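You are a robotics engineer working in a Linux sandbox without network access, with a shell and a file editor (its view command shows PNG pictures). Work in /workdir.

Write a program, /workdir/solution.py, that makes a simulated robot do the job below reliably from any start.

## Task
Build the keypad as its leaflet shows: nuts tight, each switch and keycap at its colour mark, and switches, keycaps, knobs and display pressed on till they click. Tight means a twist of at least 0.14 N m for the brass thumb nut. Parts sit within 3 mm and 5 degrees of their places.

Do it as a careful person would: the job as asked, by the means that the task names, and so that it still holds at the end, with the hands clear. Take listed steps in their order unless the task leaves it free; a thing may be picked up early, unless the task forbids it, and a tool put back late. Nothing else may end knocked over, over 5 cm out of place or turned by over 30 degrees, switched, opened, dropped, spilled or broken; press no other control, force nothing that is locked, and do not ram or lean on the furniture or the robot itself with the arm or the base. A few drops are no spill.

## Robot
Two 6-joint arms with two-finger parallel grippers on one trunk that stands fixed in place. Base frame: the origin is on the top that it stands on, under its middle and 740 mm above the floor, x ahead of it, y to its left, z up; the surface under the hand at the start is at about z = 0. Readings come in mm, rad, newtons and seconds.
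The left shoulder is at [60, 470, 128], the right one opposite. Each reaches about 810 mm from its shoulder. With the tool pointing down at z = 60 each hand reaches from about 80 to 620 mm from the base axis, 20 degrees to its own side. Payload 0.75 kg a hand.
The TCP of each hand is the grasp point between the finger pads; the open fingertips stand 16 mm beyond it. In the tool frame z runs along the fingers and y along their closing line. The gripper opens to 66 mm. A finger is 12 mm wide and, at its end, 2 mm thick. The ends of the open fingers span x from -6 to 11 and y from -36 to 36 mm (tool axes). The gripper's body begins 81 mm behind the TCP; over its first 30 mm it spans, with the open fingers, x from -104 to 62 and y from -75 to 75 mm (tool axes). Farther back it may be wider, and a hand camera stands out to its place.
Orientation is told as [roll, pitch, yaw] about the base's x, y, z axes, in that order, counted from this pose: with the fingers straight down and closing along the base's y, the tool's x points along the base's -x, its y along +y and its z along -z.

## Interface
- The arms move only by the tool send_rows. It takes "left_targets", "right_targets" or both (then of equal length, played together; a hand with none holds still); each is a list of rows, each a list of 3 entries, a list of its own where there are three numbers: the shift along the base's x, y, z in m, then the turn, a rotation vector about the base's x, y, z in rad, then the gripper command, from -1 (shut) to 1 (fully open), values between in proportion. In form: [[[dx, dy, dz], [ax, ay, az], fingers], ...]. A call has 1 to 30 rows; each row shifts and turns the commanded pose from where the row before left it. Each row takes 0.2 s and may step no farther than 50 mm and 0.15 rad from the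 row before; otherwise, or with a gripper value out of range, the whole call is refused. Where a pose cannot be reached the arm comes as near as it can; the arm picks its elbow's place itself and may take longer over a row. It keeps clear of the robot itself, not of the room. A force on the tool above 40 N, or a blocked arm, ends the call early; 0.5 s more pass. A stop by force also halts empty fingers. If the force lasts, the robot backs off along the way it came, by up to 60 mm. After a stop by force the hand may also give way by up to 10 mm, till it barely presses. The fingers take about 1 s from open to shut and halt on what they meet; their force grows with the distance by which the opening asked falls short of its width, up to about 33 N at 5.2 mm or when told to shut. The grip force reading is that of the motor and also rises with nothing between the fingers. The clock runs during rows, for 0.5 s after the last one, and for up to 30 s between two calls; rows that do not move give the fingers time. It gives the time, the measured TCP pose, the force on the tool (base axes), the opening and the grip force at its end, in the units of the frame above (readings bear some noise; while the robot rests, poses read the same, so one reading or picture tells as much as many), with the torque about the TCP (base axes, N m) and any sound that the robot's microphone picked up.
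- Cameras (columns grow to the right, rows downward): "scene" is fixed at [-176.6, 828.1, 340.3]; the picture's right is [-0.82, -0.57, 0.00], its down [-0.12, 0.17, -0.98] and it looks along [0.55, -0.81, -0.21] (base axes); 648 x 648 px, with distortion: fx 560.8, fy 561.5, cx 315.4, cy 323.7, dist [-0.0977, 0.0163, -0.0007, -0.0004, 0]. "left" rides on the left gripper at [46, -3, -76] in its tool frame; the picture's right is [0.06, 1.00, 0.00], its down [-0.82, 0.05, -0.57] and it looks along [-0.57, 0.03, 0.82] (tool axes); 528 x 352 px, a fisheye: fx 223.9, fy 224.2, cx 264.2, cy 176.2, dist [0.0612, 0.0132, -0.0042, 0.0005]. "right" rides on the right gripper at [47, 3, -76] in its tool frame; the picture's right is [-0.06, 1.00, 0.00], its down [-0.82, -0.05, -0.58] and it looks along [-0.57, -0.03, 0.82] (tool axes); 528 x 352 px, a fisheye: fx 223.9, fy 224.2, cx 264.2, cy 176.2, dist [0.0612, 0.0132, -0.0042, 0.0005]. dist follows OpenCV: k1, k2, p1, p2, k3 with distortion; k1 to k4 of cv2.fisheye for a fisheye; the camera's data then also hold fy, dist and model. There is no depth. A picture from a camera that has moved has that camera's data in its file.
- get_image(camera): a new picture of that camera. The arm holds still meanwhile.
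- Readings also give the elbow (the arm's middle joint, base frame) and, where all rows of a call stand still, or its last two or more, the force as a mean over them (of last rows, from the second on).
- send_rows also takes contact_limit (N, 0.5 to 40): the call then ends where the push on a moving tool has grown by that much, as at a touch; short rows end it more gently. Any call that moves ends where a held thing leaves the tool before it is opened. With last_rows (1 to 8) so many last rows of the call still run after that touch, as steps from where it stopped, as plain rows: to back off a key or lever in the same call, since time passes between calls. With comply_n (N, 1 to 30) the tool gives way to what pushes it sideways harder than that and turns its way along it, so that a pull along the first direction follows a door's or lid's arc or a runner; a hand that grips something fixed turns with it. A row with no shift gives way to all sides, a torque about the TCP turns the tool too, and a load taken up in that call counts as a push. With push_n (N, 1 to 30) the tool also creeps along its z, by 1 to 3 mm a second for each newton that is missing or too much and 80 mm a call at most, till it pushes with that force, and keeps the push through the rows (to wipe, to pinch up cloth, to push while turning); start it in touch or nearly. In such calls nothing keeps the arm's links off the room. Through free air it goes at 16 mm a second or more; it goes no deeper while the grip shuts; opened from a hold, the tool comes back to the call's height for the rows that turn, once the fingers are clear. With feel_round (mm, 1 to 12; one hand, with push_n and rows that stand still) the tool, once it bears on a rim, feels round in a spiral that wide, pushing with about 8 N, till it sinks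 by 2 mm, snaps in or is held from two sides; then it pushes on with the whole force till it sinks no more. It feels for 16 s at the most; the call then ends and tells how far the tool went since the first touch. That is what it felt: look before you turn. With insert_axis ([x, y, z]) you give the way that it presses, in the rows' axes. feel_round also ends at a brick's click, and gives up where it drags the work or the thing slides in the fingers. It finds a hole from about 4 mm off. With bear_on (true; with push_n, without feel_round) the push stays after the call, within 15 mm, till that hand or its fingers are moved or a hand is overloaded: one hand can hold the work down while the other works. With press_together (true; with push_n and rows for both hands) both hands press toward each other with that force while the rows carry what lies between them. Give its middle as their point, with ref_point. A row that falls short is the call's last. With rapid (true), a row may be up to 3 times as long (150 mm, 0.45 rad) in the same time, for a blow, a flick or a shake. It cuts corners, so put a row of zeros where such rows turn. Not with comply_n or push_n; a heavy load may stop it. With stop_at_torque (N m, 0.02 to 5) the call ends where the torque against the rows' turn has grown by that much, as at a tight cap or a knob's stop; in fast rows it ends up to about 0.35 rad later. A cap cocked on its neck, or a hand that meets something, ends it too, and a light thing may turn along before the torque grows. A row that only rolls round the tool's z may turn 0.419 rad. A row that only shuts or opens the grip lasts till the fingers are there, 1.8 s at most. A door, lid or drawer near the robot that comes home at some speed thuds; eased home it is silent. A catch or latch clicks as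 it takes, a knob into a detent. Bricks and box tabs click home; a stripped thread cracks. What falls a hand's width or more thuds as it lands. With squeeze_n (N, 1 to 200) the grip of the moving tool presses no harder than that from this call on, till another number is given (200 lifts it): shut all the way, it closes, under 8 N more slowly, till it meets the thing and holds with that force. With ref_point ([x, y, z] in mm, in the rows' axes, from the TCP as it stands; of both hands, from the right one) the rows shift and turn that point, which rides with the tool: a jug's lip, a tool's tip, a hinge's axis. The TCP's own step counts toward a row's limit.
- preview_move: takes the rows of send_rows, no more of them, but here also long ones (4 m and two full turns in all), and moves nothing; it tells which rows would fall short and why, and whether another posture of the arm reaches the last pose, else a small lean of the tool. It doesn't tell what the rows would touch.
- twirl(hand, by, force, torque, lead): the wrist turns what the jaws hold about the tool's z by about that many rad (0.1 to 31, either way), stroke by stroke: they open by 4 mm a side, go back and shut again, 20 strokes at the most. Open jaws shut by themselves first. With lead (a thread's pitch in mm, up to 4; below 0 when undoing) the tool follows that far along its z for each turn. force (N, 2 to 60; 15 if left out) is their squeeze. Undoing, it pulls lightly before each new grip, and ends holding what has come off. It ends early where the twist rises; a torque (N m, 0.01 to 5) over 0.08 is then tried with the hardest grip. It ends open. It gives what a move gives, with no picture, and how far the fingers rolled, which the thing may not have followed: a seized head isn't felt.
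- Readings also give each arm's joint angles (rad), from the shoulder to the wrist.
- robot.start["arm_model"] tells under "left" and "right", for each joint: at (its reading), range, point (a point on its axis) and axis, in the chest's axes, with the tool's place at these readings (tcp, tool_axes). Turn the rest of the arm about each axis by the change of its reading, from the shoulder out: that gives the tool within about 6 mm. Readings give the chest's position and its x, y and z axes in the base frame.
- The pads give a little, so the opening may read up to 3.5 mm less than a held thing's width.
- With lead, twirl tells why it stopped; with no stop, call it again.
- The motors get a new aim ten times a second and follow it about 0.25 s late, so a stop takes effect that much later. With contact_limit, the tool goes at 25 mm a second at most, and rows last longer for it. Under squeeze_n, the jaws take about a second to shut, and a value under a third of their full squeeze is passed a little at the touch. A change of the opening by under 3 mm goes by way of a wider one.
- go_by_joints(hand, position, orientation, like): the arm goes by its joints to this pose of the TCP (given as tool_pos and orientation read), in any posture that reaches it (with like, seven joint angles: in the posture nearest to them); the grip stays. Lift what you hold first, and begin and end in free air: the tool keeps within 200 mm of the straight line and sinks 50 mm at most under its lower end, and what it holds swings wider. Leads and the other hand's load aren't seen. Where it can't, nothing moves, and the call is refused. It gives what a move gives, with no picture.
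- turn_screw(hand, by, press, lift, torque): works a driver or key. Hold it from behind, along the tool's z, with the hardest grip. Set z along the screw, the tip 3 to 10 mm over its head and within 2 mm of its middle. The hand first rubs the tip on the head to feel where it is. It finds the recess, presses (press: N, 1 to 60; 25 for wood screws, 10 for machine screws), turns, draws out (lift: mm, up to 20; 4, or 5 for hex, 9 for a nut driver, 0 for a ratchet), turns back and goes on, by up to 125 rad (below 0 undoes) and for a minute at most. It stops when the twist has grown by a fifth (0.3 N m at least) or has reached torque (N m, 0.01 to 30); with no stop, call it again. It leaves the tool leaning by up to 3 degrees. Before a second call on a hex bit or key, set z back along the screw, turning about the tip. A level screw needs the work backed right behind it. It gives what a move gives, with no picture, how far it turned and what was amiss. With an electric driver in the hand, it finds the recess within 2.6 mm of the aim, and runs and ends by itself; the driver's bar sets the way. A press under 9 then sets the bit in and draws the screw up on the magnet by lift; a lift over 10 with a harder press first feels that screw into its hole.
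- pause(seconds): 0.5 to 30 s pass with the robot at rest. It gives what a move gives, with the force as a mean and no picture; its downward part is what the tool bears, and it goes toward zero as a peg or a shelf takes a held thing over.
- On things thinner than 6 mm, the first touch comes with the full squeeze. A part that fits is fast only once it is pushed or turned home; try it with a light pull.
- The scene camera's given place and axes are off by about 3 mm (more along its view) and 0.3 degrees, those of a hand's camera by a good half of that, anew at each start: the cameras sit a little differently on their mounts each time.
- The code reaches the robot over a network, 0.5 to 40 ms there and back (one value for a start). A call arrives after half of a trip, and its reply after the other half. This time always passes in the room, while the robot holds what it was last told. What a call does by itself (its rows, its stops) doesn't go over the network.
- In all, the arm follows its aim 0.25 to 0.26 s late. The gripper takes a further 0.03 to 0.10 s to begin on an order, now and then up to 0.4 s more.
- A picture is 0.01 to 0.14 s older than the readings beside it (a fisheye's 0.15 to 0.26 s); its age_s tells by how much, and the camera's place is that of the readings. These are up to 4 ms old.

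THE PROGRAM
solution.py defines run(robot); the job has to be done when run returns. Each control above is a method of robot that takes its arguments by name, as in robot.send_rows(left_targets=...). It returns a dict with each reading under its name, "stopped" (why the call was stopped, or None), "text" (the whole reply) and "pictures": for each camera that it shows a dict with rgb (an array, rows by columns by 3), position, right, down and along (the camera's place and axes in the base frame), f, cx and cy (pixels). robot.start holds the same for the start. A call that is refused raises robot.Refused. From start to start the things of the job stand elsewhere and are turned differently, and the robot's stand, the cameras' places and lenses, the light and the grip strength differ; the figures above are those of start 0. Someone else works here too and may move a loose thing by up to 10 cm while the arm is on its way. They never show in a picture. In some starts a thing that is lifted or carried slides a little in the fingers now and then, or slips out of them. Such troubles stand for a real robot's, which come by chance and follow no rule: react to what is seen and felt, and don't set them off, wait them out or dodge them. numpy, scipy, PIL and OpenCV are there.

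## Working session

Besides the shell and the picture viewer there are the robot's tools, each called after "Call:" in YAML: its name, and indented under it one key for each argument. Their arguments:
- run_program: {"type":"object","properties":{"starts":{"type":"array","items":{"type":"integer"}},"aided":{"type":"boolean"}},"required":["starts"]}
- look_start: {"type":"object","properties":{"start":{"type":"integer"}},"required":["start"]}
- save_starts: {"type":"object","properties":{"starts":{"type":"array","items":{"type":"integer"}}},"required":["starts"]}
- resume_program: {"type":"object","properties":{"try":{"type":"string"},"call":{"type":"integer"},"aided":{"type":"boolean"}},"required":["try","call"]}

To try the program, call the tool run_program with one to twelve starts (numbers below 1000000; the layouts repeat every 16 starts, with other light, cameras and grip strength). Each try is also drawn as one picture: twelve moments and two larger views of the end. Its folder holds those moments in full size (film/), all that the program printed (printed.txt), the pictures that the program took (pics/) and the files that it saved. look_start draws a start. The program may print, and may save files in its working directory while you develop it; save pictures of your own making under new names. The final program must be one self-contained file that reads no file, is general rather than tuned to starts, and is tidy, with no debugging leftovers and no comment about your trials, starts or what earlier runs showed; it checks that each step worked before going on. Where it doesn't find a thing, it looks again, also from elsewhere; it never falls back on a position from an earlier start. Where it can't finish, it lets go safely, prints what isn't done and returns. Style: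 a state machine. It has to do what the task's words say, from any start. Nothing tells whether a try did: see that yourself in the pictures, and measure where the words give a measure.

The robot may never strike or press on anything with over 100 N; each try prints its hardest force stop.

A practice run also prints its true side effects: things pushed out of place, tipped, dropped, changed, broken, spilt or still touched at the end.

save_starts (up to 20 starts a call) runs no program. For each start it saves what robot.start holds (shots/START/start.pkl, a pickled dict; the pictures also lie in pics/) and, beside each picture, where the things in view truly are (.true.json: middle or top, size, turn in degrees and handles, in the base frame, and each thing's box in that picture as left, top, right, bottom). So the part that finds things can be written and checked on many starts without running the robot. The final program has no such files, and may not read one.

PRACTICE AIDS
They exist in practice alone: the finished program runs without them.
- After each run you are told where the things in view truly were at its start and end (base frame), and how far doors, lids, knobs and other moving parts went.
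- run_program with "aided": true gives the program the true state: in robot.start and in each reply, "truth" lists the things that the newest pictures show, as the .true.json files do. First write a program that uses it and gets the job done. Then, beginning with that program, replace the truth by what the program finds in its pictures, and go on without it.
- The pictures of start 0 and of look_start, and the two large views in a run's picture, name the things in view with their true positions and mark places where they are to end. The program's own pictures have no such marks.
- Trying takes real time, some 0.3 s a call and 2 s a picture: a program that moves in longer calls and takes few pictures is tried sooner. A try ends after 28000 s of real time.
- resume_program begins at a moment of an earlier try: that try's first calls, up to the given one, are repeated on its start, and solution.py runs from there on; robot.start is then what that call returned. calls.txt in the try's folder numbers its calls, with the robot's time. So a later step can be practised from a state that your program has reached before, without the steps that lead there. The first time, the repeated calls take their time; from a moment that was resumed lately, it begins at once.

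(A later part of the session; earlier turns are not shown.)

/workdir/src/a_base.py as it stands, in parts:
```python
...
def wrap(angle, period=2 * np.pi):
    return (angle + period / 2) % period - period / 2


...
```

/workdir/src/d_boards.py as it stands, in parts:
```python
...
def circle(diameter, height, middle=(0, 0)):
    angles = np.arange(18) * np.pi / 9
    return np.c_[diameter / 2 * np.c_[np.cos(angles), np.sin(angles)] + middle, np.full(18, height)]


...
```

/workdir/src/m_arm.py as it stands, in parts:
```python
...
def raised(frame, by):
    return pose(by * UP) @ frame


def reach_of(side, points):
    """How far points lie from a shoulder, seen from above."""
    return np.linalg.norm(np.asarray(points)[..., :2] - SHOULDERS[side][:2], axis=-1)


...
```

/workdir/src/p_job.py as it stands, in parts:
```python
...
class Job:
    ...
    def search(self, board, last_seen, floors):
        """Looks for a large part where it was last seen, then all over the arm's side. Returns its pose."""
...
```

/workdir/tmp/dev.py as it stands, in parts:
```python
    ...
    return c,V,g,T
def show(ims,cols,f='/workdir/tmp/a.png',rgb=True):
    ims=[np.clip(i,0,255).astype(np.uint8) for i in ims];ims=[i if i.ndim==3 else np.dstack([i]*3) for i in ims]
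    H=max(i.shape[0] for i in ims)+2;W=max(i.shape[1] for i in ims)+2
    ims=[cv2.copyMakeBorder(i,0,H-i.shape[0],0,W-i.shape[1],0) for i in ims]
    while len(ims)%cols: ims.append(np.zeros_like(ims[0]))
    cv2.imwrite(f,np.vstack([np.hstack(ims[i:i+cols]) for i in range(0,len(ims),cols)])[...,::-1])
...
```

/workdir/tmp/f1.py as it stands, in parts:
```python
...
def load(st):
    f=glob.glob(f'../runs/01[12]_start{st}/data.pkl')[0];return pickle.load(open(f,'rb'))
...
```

Call:
run_program:
  starts: [0,1,2,3,4,5,10,13,14,11,8,9]
  aided: true

```text
start 0: the program ran to its end; ended at 17 s after 331 calls; force stops 0; side effects: none; picture: runs/030_start0/film.png
truly, at the start (base frame, mm): keypad case middle [257.0, 10.0, 20.0], turned -90.0 degrees; keypad circuit board middle [464.0, 153.0, 17.0], turned 87.0 degrees; damper frame middle [329.0, 290.0, 22.0], turned -90.0 degrees; switch plate middle [392.0, 290.0, 21.0], turned -90.0 degrees; brass thumb nut middle [365.0, -165.0, 15.0], turned -90.0 degrees; brass thumb nut middle [365.0, -217.0, 15.0], turned -90.0 degrees; red key switch middle [136.0, -331.0, 7.0], turned -86.0 degrees; brown key switch middle [165.0, -148.0, 7.0], turned -1.0 degrees; blue key switch middle [208.0, -363.0, 15.0], turned -7.0 degrees; white key switch middle [222.0, -270.0, 15.0], turned -177.0 degrees; green key switch middle [253.0, -343.0, 15.0], turned -90.0 degrees; yellow key switch middle [124.0, -172.0, 7.0], turned -45.0 degrees; red keycap middle [284.0, -199.0, 13.0], turned 176.0 degrees; brown keycap middle [296.0, -340.0, 13.0], turned -124.0 degrees; blue keycap middle [307.0, -250.0, 13.0], turned -90.0 degrees; white keycap middle [323.0, -445.0, 5.0], turned 9.0 degrees
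truly, at the end (base frame, mm): keypad case middle [257.0, 10.0, 20.0], turned -90.0 degrees; keypad circuit board middle [464.0, 153.0, 17.0], turned 87.0 degrees; damper frame middle [329.0, 290.0, 22.0], turned -90.0 degrees; switch plate middle [392.0, 290.0, 21.0], turned -90.0 degrees; brass thumb nut middle [365.0, -165.0, 15.0], turned -90.0 degrees; brass thumb nut middle [365.0, -217.0, 15.0], turned -90.0 degrees; red key switch middle [136.0, -331.0, 7.0], turned -86.0 degrees; brown key switch middle [165.0, -148.0, 7.0], turned -1.0 degrees; blue key switch middle [208.0, -363.0, 15.0], turned -7.0 degrees; white key switch middle [222.0, -270.0, 15.0], turned -177.0 degrees; green key switch middle [253.0, -343.0, 15.0], turned -90.0 degrees; yellow key switch middle [124.0, -172.0, 7.0], turned -45.0 degrees; red keycap middle [284.0, -199.0, 13.0], turned 176.0 degrees; brown keycap middle [296.0, -340.0, 13.0], turned -124.0 degrees; blue keycap middle [307.0, -250.0, 13.0], turned -90.0 degrees; white keycap middle [323.0, -445.0, 5.0], turned 9.0 degrees
330

start 1: the program ran to its end; ended at 8 s after 331 calls; force stops 0; side effects: none; picture: runs/030_start1/film.png
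truly, at the start (base frame, mm): keypad case middle [347.0, -48.0, 20.0], turned -7.0 degrees; keypad circuit board middle [250.0, 273.0, 29.0], turned -90.0 degrees; damper frame middle [331.0, 273.0, 22.0], turned -90.0 degrees; switch plate middle [394.0, 273.0, 21.0], turned -90.0 degrees; brass thumb nut middle [432.0, -207.0, 15.0], turned 145.0 degrees; brass thumb nut middle [388.0, -248.0, 15.0], turned 25.0 degrees; red key switch middle [276.0, -328.0, 15.0], turned 142.0 degrees; brown key switch middle [237.0, -167.0, 15.0], turned 10.0 degrees; blue key switch middle [96.0, -301.0, 7.0], turned -165.0 degrees; white key switch middle [215.0, -279.0, 15.0], turned -101.0 degrees; green key switch middle [99.0, -360.0, 7.0], turned 45.0 degrees; yellow key switch middle [207.0, -200.0, 15.0], turned -48.0 degrees; red keycap middle [323.0, -228.0, 13.0], turned 2.0 degrees; brown keycap middle [309.0, -364.0, 13.0], turned -90.0 degrees; blue keycap middle [309.0, -267.0, 13.0], turned -90.0 degrees; white keycap middle [355.0, -489.0, 5.0], turned 80.0 degrees
truly, at the end (base frame, mm): keypad case middle [347.0, -48.0, 20.0], turned -7.0 degrees; keypad circuit board middle [250.0, 273.0, 29.0], turned -90.0 degrees; damper frame middle [331.0, 273.0, 22.0], turned -90.0 degrees; switch plate middle [394.0, 273.0, 21.0], turned -90.0 degrees; brass thumb nut middle [432.0, -207.0, 15.0], turned 145.0 degrees; brass thumb nut middle [388.0, -248.0, 15.0], turned 25.0 degrees; red key switch middle [276.0, -328.0, 15.0], turned 142.0 degrees; brown key switch middle [237.0, -167.0, 15.0], turned 10.0 degrees; blue key switch middle [96.0, -301.0, 7.0], turned -165.0 degrees; white key switch middle [215.0, -279.0, 15.0], turned -101.0 degrees; green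 key switch middle [99.0, -360.0, 7.0], turned 45.0 degrees; yellow key switch middle [207.0, -200.0, 15.0], turned -48.0 degrees; red keycap middle [323.0, -228.0, 13.0], turned 2.0 degrees; brown keycap middle [309.0, -364.0, 13.0], turned -90.0 degrees; blue keycap middle [309.0, -267.0, 13.0], turned -90.0 degrees; white keycap middle [355.0, -489.0, 5.0], turned 80.0 degrees
330

start 2: the program ran to its end; ended at 11 s after 331 calls; force stops 0; side effects: none; picture: runs/030_start2/film.png
truly, at the start (base frame, mm): keypad case middle [275.0, 1.0, 20.0], turned -88.0 degrees; keypad circuit board middle [256.0, 281.0, 29.0], turned -88.0 degrees; damper frame middle [337.0, 284.0, 22.0], turned -88.0 degrees; switch plate middle [401.0, 286.0, 21.0], turned -88.0 degrees; brass thumb nut middle [405.0, -168.0, 15.0], turned 97.0 degrees; brass thumb nut middle [391.0, -222.0, 15.0], turned -88.0 degrees; red key switch middle [229.0, -314.0, 15.0], turned 103.0 degrees; brown key switch middle [176.0, -125.0, 7.0], turned 34.0 degrees; blue key switch middle [41.0, -315.0, 7.0], turned -144.0 degrees; white key switch middle [87.0, -187.0, 7.0], turned -8.0 degrees; green key switch middle [284.0, -352.0, 15.0], turned -88.0 degrees; yellow key switch middle [198.0, -198.0, 7.0], turned 116.0 degrees; red keycap middle [320.0, -170.0, 13.0], turned -101.0 degrees; brown keycap middle [338.0, -354.0, 13.0], turned -88.0 degrees; blue keycap middle [301.0, -269.0, 13.0], turned -39.0 degrees; white keycap middle [215.0, -483.0, 5.0], turned -72.0 degrees
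truly, at the end (base frame, mm): keypad case middle [275.0, 1.0, 20.0], turned -88.0 degrees; keypad circuit board middle [256.0, 281.0, 29.0], turned -88.0 degrees; damper frame middle [337.0, 284.0, 22.0], turned -88.0 degrees; switch plate middle [401.0, 286.0, 21.0], turned -88.0 degrees; brass thumb nut middle [405.0, -168.0, 15.0], turned 97.0 degrees; brass thumb nut middle [391.0, -222.0, 15.0], turned -88.0 degrees; red key switch middle [229.0, -314.0, 15.0], turned 103.0 degrees; brown key switch middle [176.0, -125.0, 7.0], turned 34.0 degrees; blue key switch middle [41.0, -315.0, 7.0], turned -144.0 degrees; white key switch middle [87.0, -187.0, 7.0], turned -8.0 degrees; green key switch middle [284.0, -352.0, 15.0], turned -88.0 degrees; yellow key switch middle [198.0, -198.0, 7.0], turned 116.0 degrees; red keycap middle [320.0, -170.0, 13.0], turned -101.0 degrees; brown keycap middle [338.0, -354.0, 13.0], turned -88.0 degrees; blue keycap middle [301.0, -269.0, 13.0], turned -39.0 degrees; white keycap middle [215.0, -483.0, 5.0], turned -72.0 degrees
330

start 3: the program ran to its end; ended at 6 s after 331 calls; force stops 0; side effects: none; picture: runs/030_start3/film.png
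truly, at the start (base frame, mm): keypad case middle [427.0, 59.0, 20.0], turned -77.0 degrees; keypad circuit board middle [248.0, 290.0, 29.0], turned -90.0 degrees; damper frame middle [329.0, 290.0, 22.0], turned -90.0 degrees; switch plate middle [392.0, 290.0, 21.0], turned -90.0 degrees; brass thumb nut middle [388.0, -111.0, 15.0], turned 173.0 degrees; brass thumb nut middle [431.0, -200.0, 15.0], turned 64.0 degrees; red key switch middle [267.0, -272.0, 15.0], turned -69.0 degrees; brown key switch middle [234.0, -145.0, 15.0], turned -156.0 degrees; blue key switch middle [253.0, -390.0, 15.0], turned -90.0 degrees; white key switch middle [220.0, -242.0, 15.0], turned -159.0 degrees; green key switch middle [186.0, -335.0, 15.0], turned 176.0 degrees; yellow key switch middle [245.0, -190.0, 15.0], turned 17.0 degrees; red keycap middle [307.0, -201.0, 13.0], turned -90.0 degrees; brown keycap middle [331.0, -355.0, 13.0], turned -91.0 degrees; blue keycap middle [307.0, -250.0, 13.0], turned -90.0 degrees; white keycap middle [288.0, -424.0, 11.0], turned 165.0 degrees
truly, at the end (base frame, mm): keypad case middle [427.0, 59.0, 20.0], turned -77.0 degrees; keypad circuit board middle [248.0, 290.0, 29.0], turned -90.0 degrees; damper frame middle [329.0, 290.0, 22.0], turned -90.0 degrees; switch plate middle [392.0, 290.0, 21.0], turned -90.0 degrees; brass thumb nut middle [388.0, -111.0, 15.0], turned 173.0 degrees; brass thumb nut middle [431.0, -200.0, 15.0], turned 64.0 degrees; red key switch middle [267.0, -272.0, 15.0], turned -69.0 degrees; brown key switch middle [234.0, -145.0, 15.0], turned -156.0 degrees; blue key switch middle [253.0, -390.0, 15.0], turned -90.0 degrees; white key switch middle [220.0, -242.0, 15.0], turned -159.0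 degrees; green key switch middle [186.0, -335.0, 15.0], turned 176.0 degrees; yellow key switch middle [245.0, -190.0, 15.0], turned 17.0 degrees; red keycap middle [307.0, -201.0, 13.0], turned -90.0 degrees; brown keycap middle [331.0, -355.0, 13.0], turned -91.0 degrees; blue keycap middle [307.0, -250.0, 13.0], turned -90.0 degrees; white keycap middle [288.0, -424.0, 11.0], turned 165.0 degrees
330

start 4: the program ran to its end; ended at 14 s after 331 calls; force stops 0; side effects: none; picture: runs/030_start4/film.png
truly, at the start (base frame, mm): keypad case middle [288.0, 9.0, 19.0], turned -5.0 degrees; keypad circuit board middle [279.0, 287.0, 29.0], turned -92.0 degrees; damper frame middle [360.0, 284.0, 22.0], turned -92.0 degrees; switch plate middle [423.0, 282.0, 21.0], turned -92.0 degrees; brass thumb nut middle [417.0, -147.0, 15.0], turned 44.0 degrees; brass thumb nut middle [377.0, -224.0, 15.0], turned -92.0 degrees; red key switch middle [235.0, -300.0, 15.0], turned -6.0 degrees; brown key switch middle [221.0, -156.0, 15.0], turned -142.0 degrees; blue key switch middle [213.0, -400.0, 15.0], turned -20.0 degrees; white key switch middle [180.0, -230.0, 7.0], turned -12.0 degrees; green key switch middle [185.0, -349.0, 8.0], turned 97.0 degrees; yellow key switch middle [203.0, -194.0, 15.0], turned -149.0 degrees; red keycap middle [320.0, -206.0, 13.0], turned -92.0 degrees; brown keycap middle [314.0, -351.0, 13.0], turned -92.0 degrees; blue keycap middle [318.0, -254.0, 13.0], turned -92.0 degrees; white keycap middle [277.0, -382.0, 13.0], turned -102.0 degrees
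truly, at the end (base frame, mm): keypad case middle [288.0, 9.0, 19.0], turned -5.0 degrees; keypad circuit board middle [279.0, 287.0, 29.0], turned -92.0 degrees; damper frame middle [360.0, 284.0, 22.0], turned -92.0 degrees; switch plate middle [423.0, 282.0, 21.0], turned -92.0 degrees; brass thumb nut middle [417.0, -147.0, 15.0], turned 44.0 degrees; brass thumb nut middle [377.0, -224.0, 15.0], turned -92.0 degrees; red key switch middle [235.0, -300.0, 15.0], turned -6.0 degrees; brown key switch middle [221.0, -156.0, 15.0], turned -142.0 degrees; blue key switch middle [213.0, -400.0, 15.0], turned -20.0 degrees; white key switch middle [180.0, -230.0, 7.0], turned -12.0 degrees; green key switch middle [185.0, -349.0, 8.0], turned 97.0 degrees; yellow key switch middle [203.0, -194.0, 15.0], turned -149.0 degrees; red keycap middle [320.0, -206.0, 13.0], turned -92.0 degrees; brown keycap middle [314.0, -351.0, 13.0], turned -92.0 degrees; blue keycap middle [318.0, -254.0, 13.0], turned -92.0 degrees; white keycap middle [277.0, -382.0, 13.0], turned -102.0 degrees
330

start 5: the program ran to its end; ended at 7 s after 331 calls; force stops 0; side effects: none; picture: runs/030_start5/film.png
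truly, at the start (base frame, mm): keypad case middle [231.0, -15.0, 20.0], turned 152.0 degrees; keypad circuit board middle [198.0, 290.0, 29.0], turned -90.0 degrees; damper frame middle [279.0, 290.0, 22.0], turned -90.0 degrees; switch plate middle [342.0, 290.0, 21.0], turned -90.0 degrees; brass thumb nut middle [360.0, -168.0, 15.0], turned -109.0 degrees; brass thumb nut middle [411.0, -218.0, 15.0], turned -177.0 degrees; red key switch middle [203.0, -296.0, 15.0], turned -90.0 degrees; brown key switch middle [203.0, -155.0, 15.0], turned -90.0 degrees; blue key switch middle [221.0, -399.0, 15.0], turned 47.0 degrees; white key switch middle [180.0, -265.0, 15.0], turned 8.0 degrees; green key switch middle [195.0, -350.0, 15.0], turned 177.0 degrees; yellow key switch middle [238.0, -185.0, 15.0], turned -106.0 degrees; red keycap middle [298.0, -181.0, 13.0], turned 71.0 degrees; brown keycap middle [257.0, -347.0, 13.0], turned -90.0 degrees; blue keycap middle [257.0, -250.0, 13.0], turned -90.0 degrees; white keycap middle [285.0, -430.0, 9.0], turned -57.0 degrees
truly, at the end (base frame, mm): keypad case middle [231.0, -15.0, 20.0], turned 152.0 degrees; keypad circuit board middle [198.0, 290.0, 29.0], turned -90.0 degrees; damper frame middle [279.0, 290.0, 22.0], turned -90.0 degrees; switch plate middle [342.0, 290.0, 21.0], turned -90.0 degrees; brass thumb nut middle [360.0, -168.0, 15.0], turned -109.0 degrees; brass thumb nut middle [411.0, -218.0, 15.0], turned -177.0 degrees; red key switch middle [203.0, -296.0, 15.0], turned -90.0 degrees; brown key switch middle [203.0, -155.0, 15.0], turned -90.0 degrees; blue key switch middle [221.0, -399.0, 15.0], turned 47.0 degrees; white key switch middle [180.0, -265.0, 15.0], turned 8.0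 degrees; green key switch middle [195.0, -350.0, 15.0], turned 177.0 degrees; yellow key switch middle [238.0, -185.0, 15.0], turned -106.0 degrees; red keycap middle [298.0, -181.0, 13.0], turned 71.0 degrees; brown keycap middle [257.0, -347.0, 13.0], turned -90.0 degrees; blue keycap middle [257.0, -250.0, 13.0], turned -90.0 degrees; white keycap middle [285.0, -430.0, 9.0], turned -57.0 degrees
330

start 10: the program ran to its end; ended at 16 s after 331 calls; force stops 0; side effects: none; picture: runs/030_start10/film.png
truly, at the start (base frame, mm): keypad case middle [287.0, 45.0, 20.0], turned -8.0 degrees; keypad circuit board middle [241.0, 290.0, 29.0], turned -90.0 degrees; damper frame middle [322.0, 290.0, 22.0], turned -90.0 degrees; switch plate middle [385.0, 289.0, 21.0], turned -90.0 degrees; brass thumb nut middle [367.0, -105.0, 15.0], turned 89.0 degrees; brass thumb nut middle [419.0, -201.0, 15.0], turned 9.0 degrees; red key switch middle [242.0, -296.0, 15.0], turned -90.0 degrees; brown key switch middle [223.0, -135.0, 15.0], turned 22.0 degrees; blue key switch middle [218.0, -374.0, 15.0], turned 115.0 degrees; white key switch middle [242.0, -249.0, 15.0], turned -90.0 degrees; green key switch middle [242.0, -343.0, 15.0], turned -90.0 degrees; yellow key switch middle [243.0, -202.0, 15.0], turned -90.0 degrees; red keycap middle [329.0, -196.0, 13.0], turned -38.0 degrees; brown keycap middle [282.0, -348.0, 13.0], turned 91.0 degrees; blue keycap middle [315.0, -237.0, 13.0], turned 91.0 degrees; white keycap middle [309.0, -384.0, 13.0], turned 18.0 degrees
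truly, at the end (base frame, mm): keypad case middle [287.0, 45.0, 20.0], turned -8.0 degrees; keypad circuit board middle [241.0, 290.0, 29.0], turned -90.0 degrees; damper frame middle [322.0, 290.0, 22.0], turned -90.0 degrees; switch plate middle [385.0, 289.0, 21.0], turned -90.0 degrees; brass thumb nut middle [367.0, -105.0, 15.0], turned 89.0 degrees; brass thumb nut middle [419.0, -201.0, 15.0], turned 9.0 degrees; red key switch middle [242.0, -296.0, 15.0], turned -90.0 degrees; brown key switch middle [223.0, -135.0, 15.0], turned 22.0 degrees; blue key switch middle [218.0, -374.0, 15.0], turned 115.0 degrees; white key switch middle [242.0, -249.0, 15.0], turned -90.0 degrees; green key switch middle [242.0, -343.0, 15.0], turned -90.0 degrees; yellow key switch middle [243.0, -202.0, 15.0], turned -90.0 degrees; red keycap middle [329.0, -196.0, 13.0], turned -38.0 degrees; brown keycap middle [282.0, -348.0, 13.0], turned 91.0 degrees; blue keycap middle [315.0, -237.0, 13.0], turned 91.0 degrees; white keycap middle [309.0, -384.0, 13.0], turned 18.0 degrees
330

start 13: the program ran to its end; ended at 6 s after 331 calls; force stops 0; side effects: none; picture: runs/030_start13/film.png
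truly, at the start (base frame, mm): keypad case middle [204.0, -45.0, 19.0], turned -180.0 degrees; keypad circuit board middle [248.0, 290.0, 29.0], turned -90.0 degrees; damper frame middle [329.0, 290.0, 22.0], turned -90.0 degrees; switch plate middle [392.0, 290.0, 21.0], turned -90.0 degrees; brass thumb nut middle [356.0, -130.0, 15.0], turned 153.0 degrees; brass thumb nut middle [365.0, -217.0, 15.0], turned -90.0 degrees; red key switch middle [169.0, -303.0, 8.0], turned 102.0 degrees; brown key switch middle [261.0, -134.0, 15.0], turned 170.0 degrees; blue key switch middle [148.0, -361.0, 7.0], turned -178.0 degrees; white key switch middle [232.0, -248.0, 15.0], turned 27.0 degrees; green key switch middle [228.0, -371.0, 15.0], turned 144.0 degrees; yellow key switch middle [186.0, -179.0, 15.0], turned 111.0 degrees; red keycap middle [307.0, -201.0, 13.0], turned -90.0 degrees; brown keycap middle [283.0, -332.0, 13.0], turned 89.0 degrees; blue keycap middle [307.0, -250.0, 13.0], turned -90.0 degrees; white keycap middle [205.0, -470.0, 5.0], turned -64.0 degrees
truly, at the end (base frame, mm): keypad case middle [204.0, -45.0, 19.0], turned -180.0 degrees; keypad circuit board middle [248.0, 290.0, 29.0], turned -90.0 degrees; damper frame middle [329.0, 290.0, 22.0], turned -90.0 degrees; switch plate middle [392.0, 290.0, 21.0], turned -90.0 degrees; brass thumb nut middle [356.0, -130.0, 15.0], turned 153.0 degrees; brass thumb nut middle [365.0, -217.0, 15.0], turned -90.0 degrees; red key switch middle [169.0, -303.0, 8.0], turned 102.0 degrees; brown key switch middle [261.0, -134.0, 15.0], turned 170.0 degrees; blue key switch middle [148.0, -361.0, 7.0], turned -178.0 degrees; white key switch middle [232.0, -248.0, 15.0], turned 27.0 degrees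; green key switch middle [228.0, -371.0, 15.0], turned 144.0 degrees; yellow key switch middle [186.0, -179.0, 15.0], turned 111.0 degrees; red keycap middle [307.0, -201.0, 13.0], turned -90.0 degrees; brown keycap middle [283.0, -332.0, 13.0], turned 89.0 degrees; blue keycap middle [307.0, -250.0, 13.0], turned -90.0 degrees; white keycap middle [205.0, -470.0, 5.0], turned -64.0 degrees
330

start 14: the program ran to its end; ended at 7 s after 331 calls; force stops 0; side effects: none; picture: runs/030_start14/film.png
truly, at the start (base frame, mm): keypad case middle [282.0, -21.0, 19.0], turned 172.0 degrees; keypad circuit board middle [151.0, 175.0, 9.0], turned -90.0 degrees; damper frame middle [329.0, 290.0, 22.0], turned -90.0 degrees; switch plate middle [392.0, 290.0, 21.0], turned -90.0 degrees; brass thumb nut middle [400.0, -176.0, 15.0], turned -178.0 degrees; brass thumb nut middle [365.0, -217.0, 15.0], turned -90.0 degrees; red key switch middle [256.0, -278.0, 15.0], turned 14.0 degrees; brown key switch middle [168.0, -155.0, 8.0], turned 125.0 degrees; blue key switch middle [268.0, -383.0, 15.0], turned -50.0 degrees; white key switch middle [223.0, -249.0, 15.0], turned 19.0 degrees; green key switch middle [122.0, -358.0, 7.0], turned 54.0 degrees; yellow key switch middle [177.0, -215.0, 7.0], turned 161.0 degrees; red keycap middle [327.0, -187.0, 13.0], turned -2.0 degrees; brown keycap middle [307.0, -347.0, 13.0], turned -90.0 degrees; blue keycap middle [307.0, -250.0, 13.0], turned -90.0 degrees; white keycap middle [333.0, -381.0, 13.0], turned -114.0 degrees
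truly, at the end (base frame, mm): keypad case middle [282.0, -21.0, 19.0], turned 172.0 degrees; keypad circuit board middle [151.0, 175.0, 9.0], turned -90.0 degrees; damper frame middle [329.0, 290.0, 22.0], turned -90.0 degrees; switch plate middle [392.0, 290.0, 21.0], turned -90.0 degrees; brass thumb nut middle [400.0, -176.0, 15.0], turned -178.0 degrees; brass thumb nut middle [365.0, -217.0, 15.0], turned -90.0 degrees; red key switch middle [256.0, -278.0, 15.0], turned 14.0 degrees; brown key switch middle [168.0, -155.0, 8.0], turned 125.0 degrees; blue key switch middle [268.0, -383.0, 15.0], turned -50.0 degrees; white key switch middle [223.0, -249.0, 15.0], turned 19.0 degrees; green key switch middle [122.0, -358.0, 7.0], turned 54.0 degrees; yellow key switch middle [177.0, -215.0, 7.0], turned 161.0 degrees; red keycap middle [327.0, -187.0, 13.0], turned -2.0 degrees; brown keycap middle [307.0, -347.0, 13.0], turned -90.0 degrees; blue keycap middle [307.0, -250.0, 13.0], turned -90.0 degrees; white keycap middle [333.0, -381.0, 13.0], turned -114.0 degrees
330

start 11: the program ran to its end; ended at 19 s after 331 calls; force stops 0; side effects: none; picture: runs/030_start11/film.png
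truly, at the start (base frame, mm): keypad case middle [402.0, -40.0, 20.0], turned -150.0 degrees; keypad circuit board middle [266.0, 287.0, 29.0], turned -90.0 degrees; damper frame middle [347.0, 287.0, 22.0], turned -90.0 degrees; switch plate middle [410.0, 287.0, 21.0], turned -90.0 degrees; brass thumb nut middle [384.0, -168.0, 15.0], turned -90.0 degrees; brass thumb nut middle [377.0, -229.0, 15.0], turned 76.0 degrees; red key switch middle [273.0, -299.0, 15.0], turned -90.0 degrees; brown key switch middle [100.0, -51.0, 7.0], turned -128.0 degrees; blue key switch middle [175.0, -382.0, 7.0], turned -3.0 degrees; white key switch middle [165.0, -185.0, 7.0], turned -78.0 degrees; green key switch middle [36.0, -263.0, 7.0], turned -17.0 degrees; yellow key switch middle [39.0, -140.0, 7.0], turned 6.0 degrees; red keycap middle [327.0, -205.0, 13.0], turned -90.0 degrees; brown keycap middle [307.0, -347.0, 13.0], turned 43.0 degrees; blue keycap middle [327.0, -253.0, 13.0], turned -90.0 degrees; white keycap middle [327.0, -399.0, 13.0], turned -90.0 degrees
truly, at the end (base frame, mm): keypad case middle [402.0, -40.0, 20.0], turned -150.0 degrees; keypad circuit board middle [266.0, 287.0, 29.0], turned -90.0 degrees; damper frame middle [347.0, 287.0, 22.0], turned -90.0 degrees; switch plate middle [410.0, 287.0, 21.0], turned -90.0 degrees; brass thumb nut middle [384.0, -168.0, 15.0], turned -90.0 degrees; brass thumb nut middle [377.0, -229.0, 15.0], turned 76.0 degrees; red key switch middle [273.0, -299.0, 15.0], turned -90.0 degrees; brown key switch middle [100.0, -51.0, 7.0], turned -128.0 degrees; blue key switch middle [175.0, -382.0, 7.0], turned -3.0 degrees; white key switch middle [165.0, -185.0, 7.0], turned -78.0 degrees; green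 key switch middle [36.0, -263.0, 7.0], turned -17.0 degrees; yellow key switch middle [39.0, -140.0, 7.0], turned 6.0 degrees; red keycap middle [327.0, -205.0, 13.0], turned -90.0 degrees; brown keycap middle [307.0, -347.0, 13.0], turned 43.0 degrees; blue keycap middle [327.0, -253.0, 13.0], turned -90.0 degrees; white keycap middle [327.0, -399.0, 13.0], turned -90.0 degrees
330

start 8: the program ran to its end; ended at 15 s after 331 calls; force stops 0; side effects: none; picture: runs/030_start8/film.png
truly, at the start (base frame, mm): keypad case middle [411.0, 25.0, 20.0], turned 91.0 degrees; keypad circuit board middle [248.0, 290.0, 29.0], turned -90.0 degrees; damper frame middle [329.0, 290.0, 22.0], turned -90.0 degrees; switch plate middle [392.0, 290.0, 21.0], turned -90.0 degrees; brass thumb nut middle [412.0, -149.0, 15.0], turned -32.0 degrees; brass thumb nut middle [389.0, -231.0, 15.0], turned -108.0 degrees; red key switch middle [241.0, -309.0, 15.0], turned -72.0 degrees; brown key switch middle [157.0, -57.0, 7.0], turned -66.0 degrees; blue key switch middle [206.0, -442.0, 7.0], turned -85.0 degrees; white key switch middle [271.0, -253.0, 15.0], turned 30.0 degrees; green key switch middle [250.0, -389.0, 15.0], turned 136.0 degrees; yellow key switch middle [218.0, -160.0, 15.0], turned -57.0 degrees; red keycap middle [287.0, -189.0, 13.0], turned 65.0 degrees; brown keycap middle [307.0, -347.0, 13.0], turned -90.0 degrees; blue keycap middle [341.0, -247.0, 13.0], turned 102.0 degrees; white keycap middle [293.0, -419.0, 13.0], turned -55.0 degrees
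truly, at the end (base frame, mm): keypad case middle [411.0, 25.0, 20.0], turned 91.0 degrees; keypad circuit board middle [248.0, 290.0, 29.0], turned -90.0 degrees; damper frame middle [329.0, 290.0, 22.0], turned -90.0 degrees; switch plate middle [392.0, 290.0, 21.0], turned -90.0 degrees; brass thumb nut middle [412.0, -149.0, 15.0], turned -32.0 degrees; brass thumb nut middle [389.0, -231.0, 15.0], turned -108.0 degrees; red key switch middle [241.0, -309.0, 15.0], turned -72.0 degrees; brown key switch middle [157.0, -57.0, 7.0], turned -66.0 degrees; blue key switch middle [206.0, -442.0, 7.0], turned -85.0 degrees; white key switch middle [271.0, -253.0, 15.0], turned 30.0 degrees; green key switch middle [250.0, -389.0, 15.0], turned 136.0 degrees; yellow key switch middle [218.0, -160.0, 15.0], turned -57.0 degrees; red keycap middle [287.0, -189.0, 13.0], turned 65.0 degrees; brown keycap middle [307.0, -347.0, 13.0], turned -90.0 degrees; blue keycap middle [341.0, -247.0, 13.0], turned 102.0 degrees; white keycap middle [293.0, -419.0, 13.0], turned -55.0 degrees
330

start 9: the program ran to its end; ended at 7 s after 331 calls; force stops 0; side effects: none; picture: runs/030_start9/film.png
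truly, at the start (base frame, mm): keypad case middle [276.0, 50.0, 19.0], turned -178.0 degrees; keypad circuit board middle [261.0, 281.0, 29.0], turned -90.0 degrees; damper frame middle [342.0, 280.0, 22.0], turned -90.0 degrees; switch plate middle [405.0, 280.0, 21.0], turned -90.0 degrees; brass thumb nut middle [426.0, -167.0, 15.0], turned -129.0 degrees; brass thumb nut middle [433.0, -245.0, 15.0], turned 22.0 degrees; red key switch middle [262.0, -288.0, 15.0], turned 32.0 degrees; brown key switch middle [234.0, -162.0, 15.0], turned 7.0 degrees; blue key switch middle [211.0, -421.0, 15.0], turned 7.0 degrees; white key switch middle [219.0, -271.0, 15.0], turned -134.0 degrees; green key switch middle [250.0, -339.0, 15.0], turned -128.0 degrees; yellow key switch middle [281.0, -211.0, 15.0], turned 93.0 degrees; red keycap middle [330.0, -214.0, 13.0], turned 156.0 degrees; brown keycap middle [316.0, -357.0, 13.0], turned -90.0 degrees; blue keycap middle [317.0, -260.0, 13.0], turned -90.0 degrees; white keycap middle [402.0, -521.0, 5.0], turned 121.0 degrees
truly, at the end (base frame, mm): keypad case middle [276.0, 50.0, 19.0], turned -178.0 degrees; keypad circuit board middle [261.0, 281.0, 29.0], turned -90.0 degrees; damper frame middle [342.0, 280.0, 22.0], turned -90.0 degrees; switch plate middle [405.0, 280.0, 21.0], turned -90.0 degrees; brass thumb nut middle [426.0, -167.0, 15.0], turned -129.0 degrees; brass thumb nut middle [433.0, -245.0, 15.0], turned 22.0 degrees; red key switch middle [262.0, -288.0, 15.0], turned 32.0 degrees; brown key switch middle [234.0, -162.0, 15.0], turned 7.0 degrees; blue key switch middle [211.0, -421.0, 15.0], turned 7.0 degrees; white key switch middle [219.0, -271.0, 15.0], turned -134.0 degrees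; green key switch middle [250.0, -339.0, 15.0], turned -128.0 degrees; yellow key switch middle [281.0, -211.0, 15.0], turned 93.0 degrees; red keycap middle [330.0, -214.0, 13.0], turned 156.0 degrees; brown keycap middle [316.0, -357.0, 13.0], turned -90.0 degrees; blue keycap middle [317.0, -260.0, 13.0], turned -90.0 degrees; white keycap middle [402.0, -521.0, 5.0], turned 121.0 degrees
330
```

```bash
cd /workdir; cat > tmp/g3.py <<'E'
exec(open('/workdir/tmp/dev.py').read())
import re,collections
D=[]
for f in glob.glob('/workdir/runs/030_start*/prev.pkl'):
    for d in pickle.load(open(f,'rb')): d['st']=f.split('start')[1].split('/')[0];D.append(d)
C=collections.Counter()
S=[]
for d in D:
    t=d['text'];m=re.search(r'short: row ([\d, ]+) \(row (\d+): ([^;]*); short by ([\d.]+) mm',t)
    d['rows']=[int(x)-d['n'] for x in m[1].split(',')] if m else []
    d['why']=m[3] if m else ('ok' if 'every row' in t else t[:80]);d['by']=float(m[4]) if m else 0
    C[d['why'],tuple(r for r in d['rows'] if r>0),any(r<=0 for r in d['rows'])]+=1
if __name__=='__main__':
    for k,v in C.most_common(25): print(v,k)
    print([d['text'] for d in D if d['rows']][3])
E
python3 tmp/g3.py
```

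```text
1737 ('ok', (), False)
782 ("the arm would meet the robot's body", (2, 3, 4), False)
764 ("the arm would meet the robot's body", (3, 4), False)
421 ("the arm would meet the robot's body", (4,), False)
146 ("the arm would meet the robot's body", (1, 2, 3, 4), False)
30 ('the arm would meet the other arm', (1, 2, 3, 4), True)
21 ('joint 6 at its end (1 is at the shoulder)', (1, 2, 3, 4), False)
15 ("the arm would meet the robot's body", (), True)
9 ("the arm would meet the robot's body", (1,), True)
4 ('joint 6 at its end (1 is at the shoulder)', (), True)
4 ('the arm would meet the other arm', (1,), True)
3 ("the arm would meet the robot's body", (1, 2, 3, 4), True)
3 ("the arm would meet the robot's body", (2, 3, 4), True)
2 ("the arm would meet the robot's body", (1,), False)
2 ('joint 5 at its end (1 is at the shoulder)', (1, 2, 3, 4), False)
2 ('joint 6 at its end (1 is at the shoulder)', (1, 2, 3, 4), True)
2 ('the arm would meet the other arm', (1, 2, 3, 4), False)
1 ('joint 6 at its end (1 is at the shoulder)', (2, 3, 4), False)
1 ('joint 6 at its end (1 is at the shoulder)', (1,), True)
1 ('joint 6 at its end (1 is at the shoulder)', (2, 3, 4), True)
1 ('joint 5 at its end (1 is at the shoulder)', (1, 3, 4), False)
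1 ('joint 5 at its end (1 is at the shoulder)', (1, 2), False)
1 ("the arm would meet the robot's body", (2,), False)
1 ('joint 1 at its end (1 is at the shoulder)', (1, 2, 3, 4), False)
1 ('joint 5 at its end (1 is at the shoulder)', (), True)
right hand would fall short: row 13 (row 13: the arm would meet the robot's body; short by 31.0 mm and 0.0 rad; no clear posture reaches the last pose from here; it does with the tool turned by [-0.419, 0.314, 0.0] rad about the base axes)
```

```bash
cd /workdir; cat > tmp/g4.py <<'E'
exec(open('/workdir/tmp/g3.py').read().replace("__name__=='__main__'","0"))
# plot by azimuth/radius for upright tools, colour = ok/fail
im=np.full((900,1500,3),255,np.uint8)
def px(p,o): return int(o+(-p[1]-230)*1.6+0),int(800-(p[0]+10)*2.9*0.55*1.6)
for k,(name,sel) in enumerate([('upright',lambda d:d['lean']==0 and d['side']==0),('lean',lambda d:d['lean']!=0)]):
  for d in D:
    if any(r<=0 for r in d['rows']) or d['why'][:5]=='joint' or not sel(d): continue
    c={0:(0,160,0),1:(255,170,0),2:(255,0,0),3:(150,0,150),4:(0,0,0)}[len(d['rows'])]
    p=d['at'];cv2.circle(im,(int(40+(-p[1])*2.6),int(440*k+420-(p[0]+10)*1.55)),3 if d['gap']<60 else 2,c,-1)
cv2.imwrite('/workdir/tmp/a.png',im[...,::-1])
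U=[d for d in D if d['lean']==0 and d['side']==0 and d['at'][1]<-200 and not any(r<=0 for r in d['rows'])]
for lo in range(110,190,10):
    u=[d for d in U if lo<=reach_of('right',d['at'])<lo+10]
    print(lo,len(u),collections.Counter(len(d['rows']) for d in u).most_common())
E
python3 tmp/g4.py
```

```text
110 82 [(3, 54), (2, 28)]
120 88 [(3, 51), (2, 30), (1, 6), (0, 1)]
130 78 [(3, 43), (2, 27), (1, 4), (0, 4)]
140 74 [(2, 33), (1, 19), (3, 15), (0, 7)]
150 85 [(2, 41), (1, 24), (0, 19), (3, 1)]
160 94 [(0, 41), (1, 32), (2, 21)]
170 92 [(0, 68), (1, 23), (2, 1)]
180 93 [(0, 93)]
```

View /workdir/tmp/a.png

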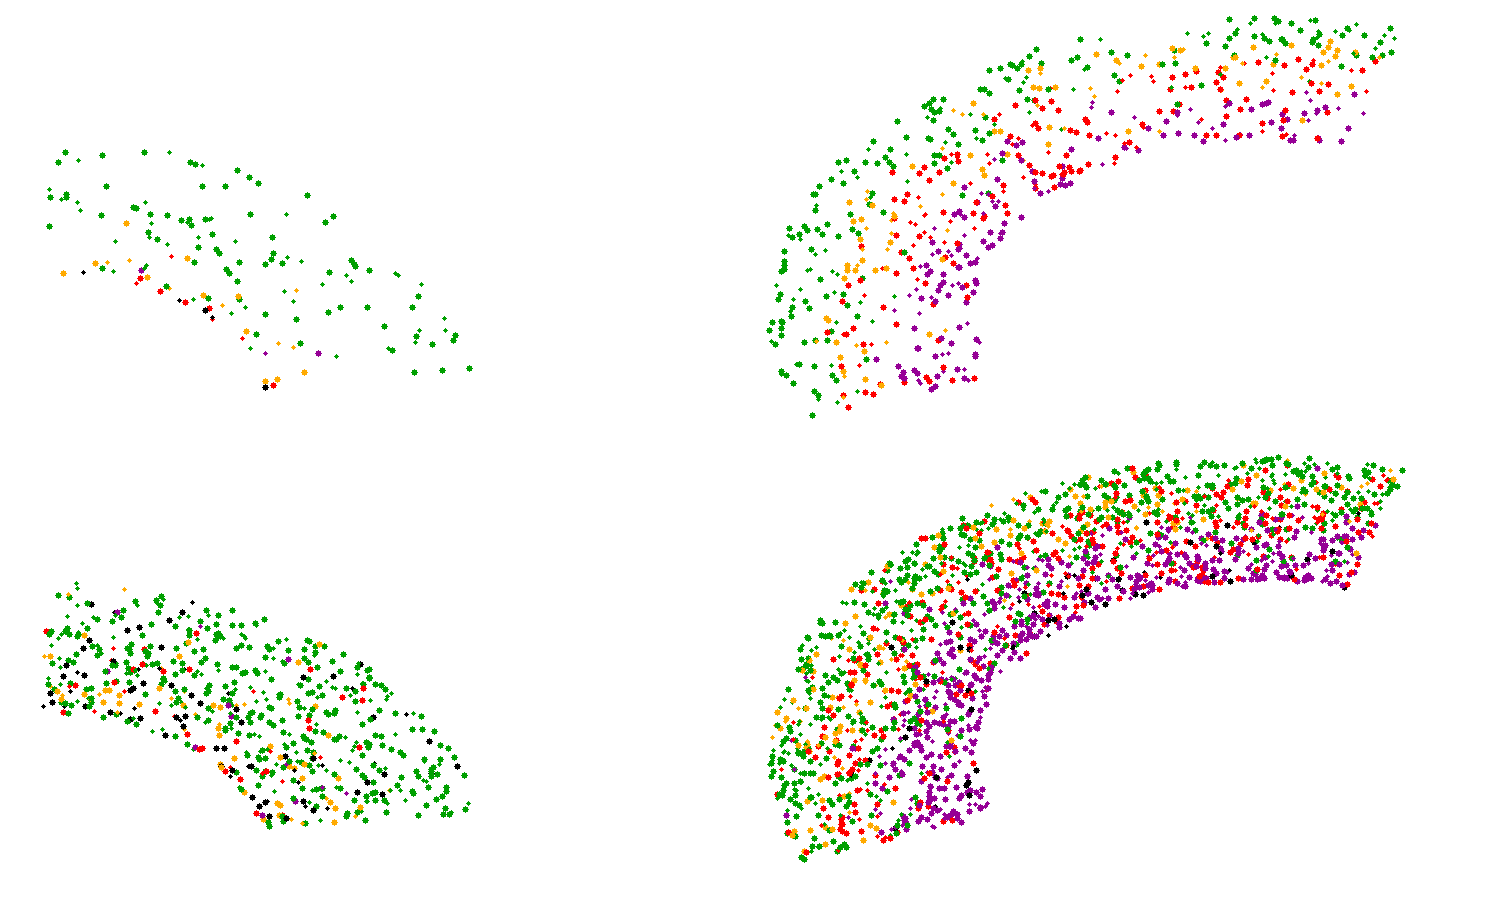

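```bash
cd /workdir; cat > tmp/g5.py <<'E'
exec(open('/workdir/tmp/g3.py').read().replace("__name__=='__main__'","0"))
F=[d for d in D if d['at'][1]<-200 and not any(r<=0 for r in d['rows']) and d['why'][:5]!='joint' and 'other arm' not in d['why']]
for d in F:
    v=d['at'][:2]-(60,-470);d['r']=np.hypot(*v);d['az']=np.arctan2(v[1],v[0]);d['rel']=wrap(d['yaw']-d['az'])
if __name__=='__main__':
  for d in sorted([d for d in F if not d['rows'] and d['r']<140],key=lambda d:d['r'])[:60]:
    print('r %.0f az %.0f z %.0f rel %.0f lean %.0f side %.0f gap %.0f st %s'%(d['r'],np.degrees(d['az']),d['at'][2],np.degrees(d['rel']),np.degrees(d['lean']),np.degrees(d['side']),d['gap'],d['st']))
E
python3 tmp/g5.py
```

```text
r 116 az 85 z 14 rel -8 lean 21 side -0 gap 24 st 9
r 117 az 63 z 14 rel 1 lean 57 side 25 gap 24 st 4
r 117 az 1 z 6 rel 9 lean 43 side -12 gap 24 st 9
r 117 az 71 z 6 rel 15 lean 57 side -0 gap 66 st 2
r 117 az 54 z 6 rel 27 lean 42 side -12 gap 32 st 4
r 117 az 80 z 14 rel 7 lean 40 side -0 gap 32 st 11
r 118 az 61 z 6 rel 9 lean 52 side -0 gap 24 st 13
r 118 az 63 z 14 rel 14 lean 16 side -0 gap 66 st 8
r 120 az 55 z 6 rel 20 lean 35 side 0 gap 24 st 8
r 120 az 92 z 14 rel 150 lean -21 side -16 gap 66 st 13
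r 121 az 87 z 6 rel 10 lean 16 side 0 gap 66 st 11
r 122 az 83 z 14 rel -20 lean 47 side -0 gap 32 st 2
r 122 az 48 z 6 rel 12 lean 45 side -0 gap 66 st 13
r 123 az -4 z 6 rel -8 lean 26 side 6 gap 24 st 13
r 123 az 1 z 6 rel 162 lean -42 side -17 gap 32 st 5
r 124 az 47 z 6 rel 11 lean 10 side -9 gap 32 st 1
r 124 az 77 z 6 rel 166 lean -18 side -9 gap 32 st 2
r 125 az 30 z 6 rel 6 lean 23 side 0 gap 66 st 4
r 125 az -5 z 14 rel -20 lean 49 side 14 gap 32 st 2
r 125 az 58 z 6 rel -8 lean 49 side -0 gap 66 st 8
r 126 az -13 z 6 rel 4 lean 42 side -6 gap 32 st 14
r 126 az 16 z 14 rel -7 lean 36 side 0 gap 32 st 11
r 126 az -1 z 6 rel 15 lean 38 side -0 gap 66 st 3
r 126 az 55 z 14 rel 12 lean 42 side -0 gap 32 st 14
r 127 az 49 z 14 rel -4 lean 9 side -4 gap 24 st 1
r 127 az -14 z 14 rel 7 lean 25 side -14 gap 66 st 3
r 127 az 4 z 14 rel -162 lean -53 side 17 gap 24 st 10
r 127 az 68 z 14 rel -5 lean 56 side -0 gap 66 st 13
r 128 az 28 z 14 rel -170 lean -16 side 29 gap 66 st 3
r 128 az 65 z 14 rel 4 lean 16 side 17 gap 24 st 5
r 128 az 69 z 14 rel -6 lean 57 side 0 gap 66 st 9
r 128 az 46 z 14 rel -2 lean 17 side 8 gap 24 st 9
r 129 az 19 z 14 rel 7 lean 0 side 27 gap 32 st 10
r 129 az 47 z 6 rel -6 lean 40 side -0 gap 32 st 5
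r 130 az 54 z 6 rel 8 lean -0 side 0 gap 24 st 5
r 130 az 70 z 14 rel -20 lean 20 side 5 gap 24 st 1
r 130 az -1 z 14 rel -22 lean 18 side 14 gap 24 st 2
r 131 az 25 z 6 rel -30 lean 23 side 0 gap 32 st 14
r 132 az 77 z 14 rel -167 lean -6 side 23 gap 32 st 1
r 132 az 96 z 14 rel -173 lean -45 side 25 gap 66 st 11
r 132 az 83 z 14 rel 24 lean 37 side 0 gap 66 st 5
r 132 az 67 z 14 rel 1 lean 0 side -4 gap 66 st 14
r 133 az 39 z 6 rel -33 lean 35 side 27 gap 24 st 4
r 133 az 29 z 14 rel -31 lean 40 side -0 gap 66 st 2
r 134 az 82 z 14 rel -21 lean 39 side -10 gap 24 st 9
r 134 az 79 z 14 rel 12 lean 12 side -0 gap 32 st 2
r 134 az 5 z 14 rel 17 lean 12 side 0 gap 32 st 1
r 135 az 69 z 14 rel 37 lean 34 side -0 gap 24 st 3
r 135 az 41 z 6 rel -22 lean 15 side 0 gap 66 st 2
r 135 az 5 z 6 rel -1 lean 0 side 0 gap 24 st 10
r 135 az 81 z 6 rel 148 lean -28 side 0 gap 32 st 5
r 135 az 1 z 14 rel -169 lean -35 side 26 gap 66 st 5
r 136 az 42 z 14 rel 48 lean 32 side -19 gap 32 st 1
r 136 az 93 z 14 rel -50 lean 54 side -0 gap 32 st 1
r 136 az -14 z 14 rel 177 lean -23 side -17 gap 32 st 8
r 136 az 37 z 6 rel -18 lean 38 side -1 gap 32 st 10
r 136 az 47 z 6 rel -148 lean -23 side -0 gap 66 st 14
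r 136 az 76 z 6 rel -27 lean 30 side 0 gap 32 st 5
r 136 az 73 z 14 rel -119 lean -53 side 26 gap 66 st 4
r 136 az 21 z 6 rel 7 lean 24 side 0 gap 66 st 9
```

```bash
cd /workdir; cat > tmp/g6.py <<'E'
exec(open('/workdir/tmp/g5.py').read().replace("__name__=='__main__'","0"))
from scipy.optimize import minimize
Ts=np.array([raised(d['T'],h) for d in F for h in (100,70,35,0)]);Y=np.array([k in d['rows'] for d in F for k in (1,2,3,4)]);G=np.array([d['gap'] for d in F for k in range(4)])
def dist(P,kind,p):
    q=P-(60,-470,0)
    if kind=='sphere': return np.linalg.norm(q-(p[0],p[1],p[2]),axis=-1)
    if kind=='cyl': return np.hypot(np.maximum(np.hypot(q[...,0]-p[0],q[...,1])-p[1],0),np.maximum(q[...,2]-p[2],0))
    if kind=='box': return np.linalg.norm(np.maximum(np.abs(q)-p[:3],0),axis=-1)
def room(p,kind):
    out=[]
    for x,y,z,r in p[3:].reshape(-1,4):
        for s in (1,-1): out.append(dist(Ts[:,:3,:3]@(x,s*y,z)+Ts[:,:3,3],kind,p)-r)
    return np.min(out,0)
for kind,p0 in (('sphere',[0,0,0,0,40,0,130,0,60,-60,130]),('cyl',[0,90,30,0,40,0,40,0,60,-60,40]),('box',[80,80,30,0,40,0,40,0,60,-60,40])):
    p=np.array(p0,float)
    for sc in (6,3,1.5):
        p=minimize(lambda p:np.logaddexp(0,np.where(Y,1,-1)*room(p,kind)/sc).mean(),p,method='BFGS',options=dict(maxiter=80,eps=1e-3)).x
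    r=room(p,kind);print(kind,p.round(1),'err',((r<0)!=Y).mean(),'worst',np.percentile(r[Y],[99,100]).round(1),np.percentile(r[~Y],[1,0]).round(1))
E
time python3 tmp/g6.py
```

```text
1737 ('ok', (), False)
782 ("the arm would meet the robot's body", (2, 3, 4), False)
764 ("the arm would meet the robot's body", (3, 4), False)
421 ("the arm would meet the robot's body", (4,), False)
146 ("the arm would meet the robot's body", (1, 2, 3, 4), False)
30 ('the arm would meet the other arm', (1, 2, 3, 4), True)
21 ('joint 6 at its end (1 is at the shoulder)', (1, 2, 3, 4), False)
15 ("the arm would meet the robot's body", (), True)
9 ("the arm would meet the robot's body", (1,), True)
4 ('joint 6 at its end (1 is at the shoulder)', (), True)
4 ('the arm would meet the other arm', (1,), True)
3 ("the arm would meet the robot's body", (1, 2, 3, 4), True)
3 ("the arm would meet the robot's body", (2, 3, 4), True)
2 ("the arm would meet the robot's body", (1,), False)
2 ('joint 5 at its end (1 is at the shoulder)', (1, 2, 3, 4), False)
2 ('joint 6 at its end (1 is at the shoulder)', (1, 2, 3, 4), True)
2 ('the arm would meet the other arm', (1, 2, 3, 4), False)
1 ('joint 6 at its end (1 is at the shoulder)', (2, 3, 4), False)
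1 ('joint 6 at its end (1 is at the shoulder)', (1,), True)
1 ('joint 6 at its end (1 is at the shoulder)', (2, 3, 4), True)
1 ('joint 5 at its end (1 is at the shoulder)', (1, 3, 4), False)
1 ('joint 5 at its end (1 is at the shoulder)', (1, 2), False)
1 ("the arm would meet the robot's body", (2,), False)
1 ('joint 1 at its end (1 is at the shoulder)', (1, 2, 3, 4), False)
1 ('joint 5 at its end (1 is at the shoulder)', (), True)
right hand would fall short: row 13 (row 13: the arm would meet the robot's body; short by 31.0 mm and 0.0 rad; no clear posture reaches the last pose from here; it does with the tool turned by [-0.419, 0.314, 0.0] rad about the base axes)
sphere [ -1.8  -2.5  20.5   1.4  31.7 -13.4 143.9  -0.9  29.7 -75.7 169.7] err 0.0646076794657763 worst [ 8.2 17.9] [ -7.  -19.7]
cyl [  0.4  81.6  69.9   1.6  31.1 -14.5  52.8  -1.4  31.9 -64.2  68.2] err 0.05509181969949917 worst [ 9.6 20.2] [ -5.4 -14.9]
box [ 25.1  22.9  39.7   2.3  33.5 -13.2 107.2  -2.5  30.6 -65.  129. ] err 0.06060100166944908 worst [ 8.3 20.7] [ -7.3 -21. ]
real	1m49.701s
user	1m49.597s
sys	0m0.123s
```

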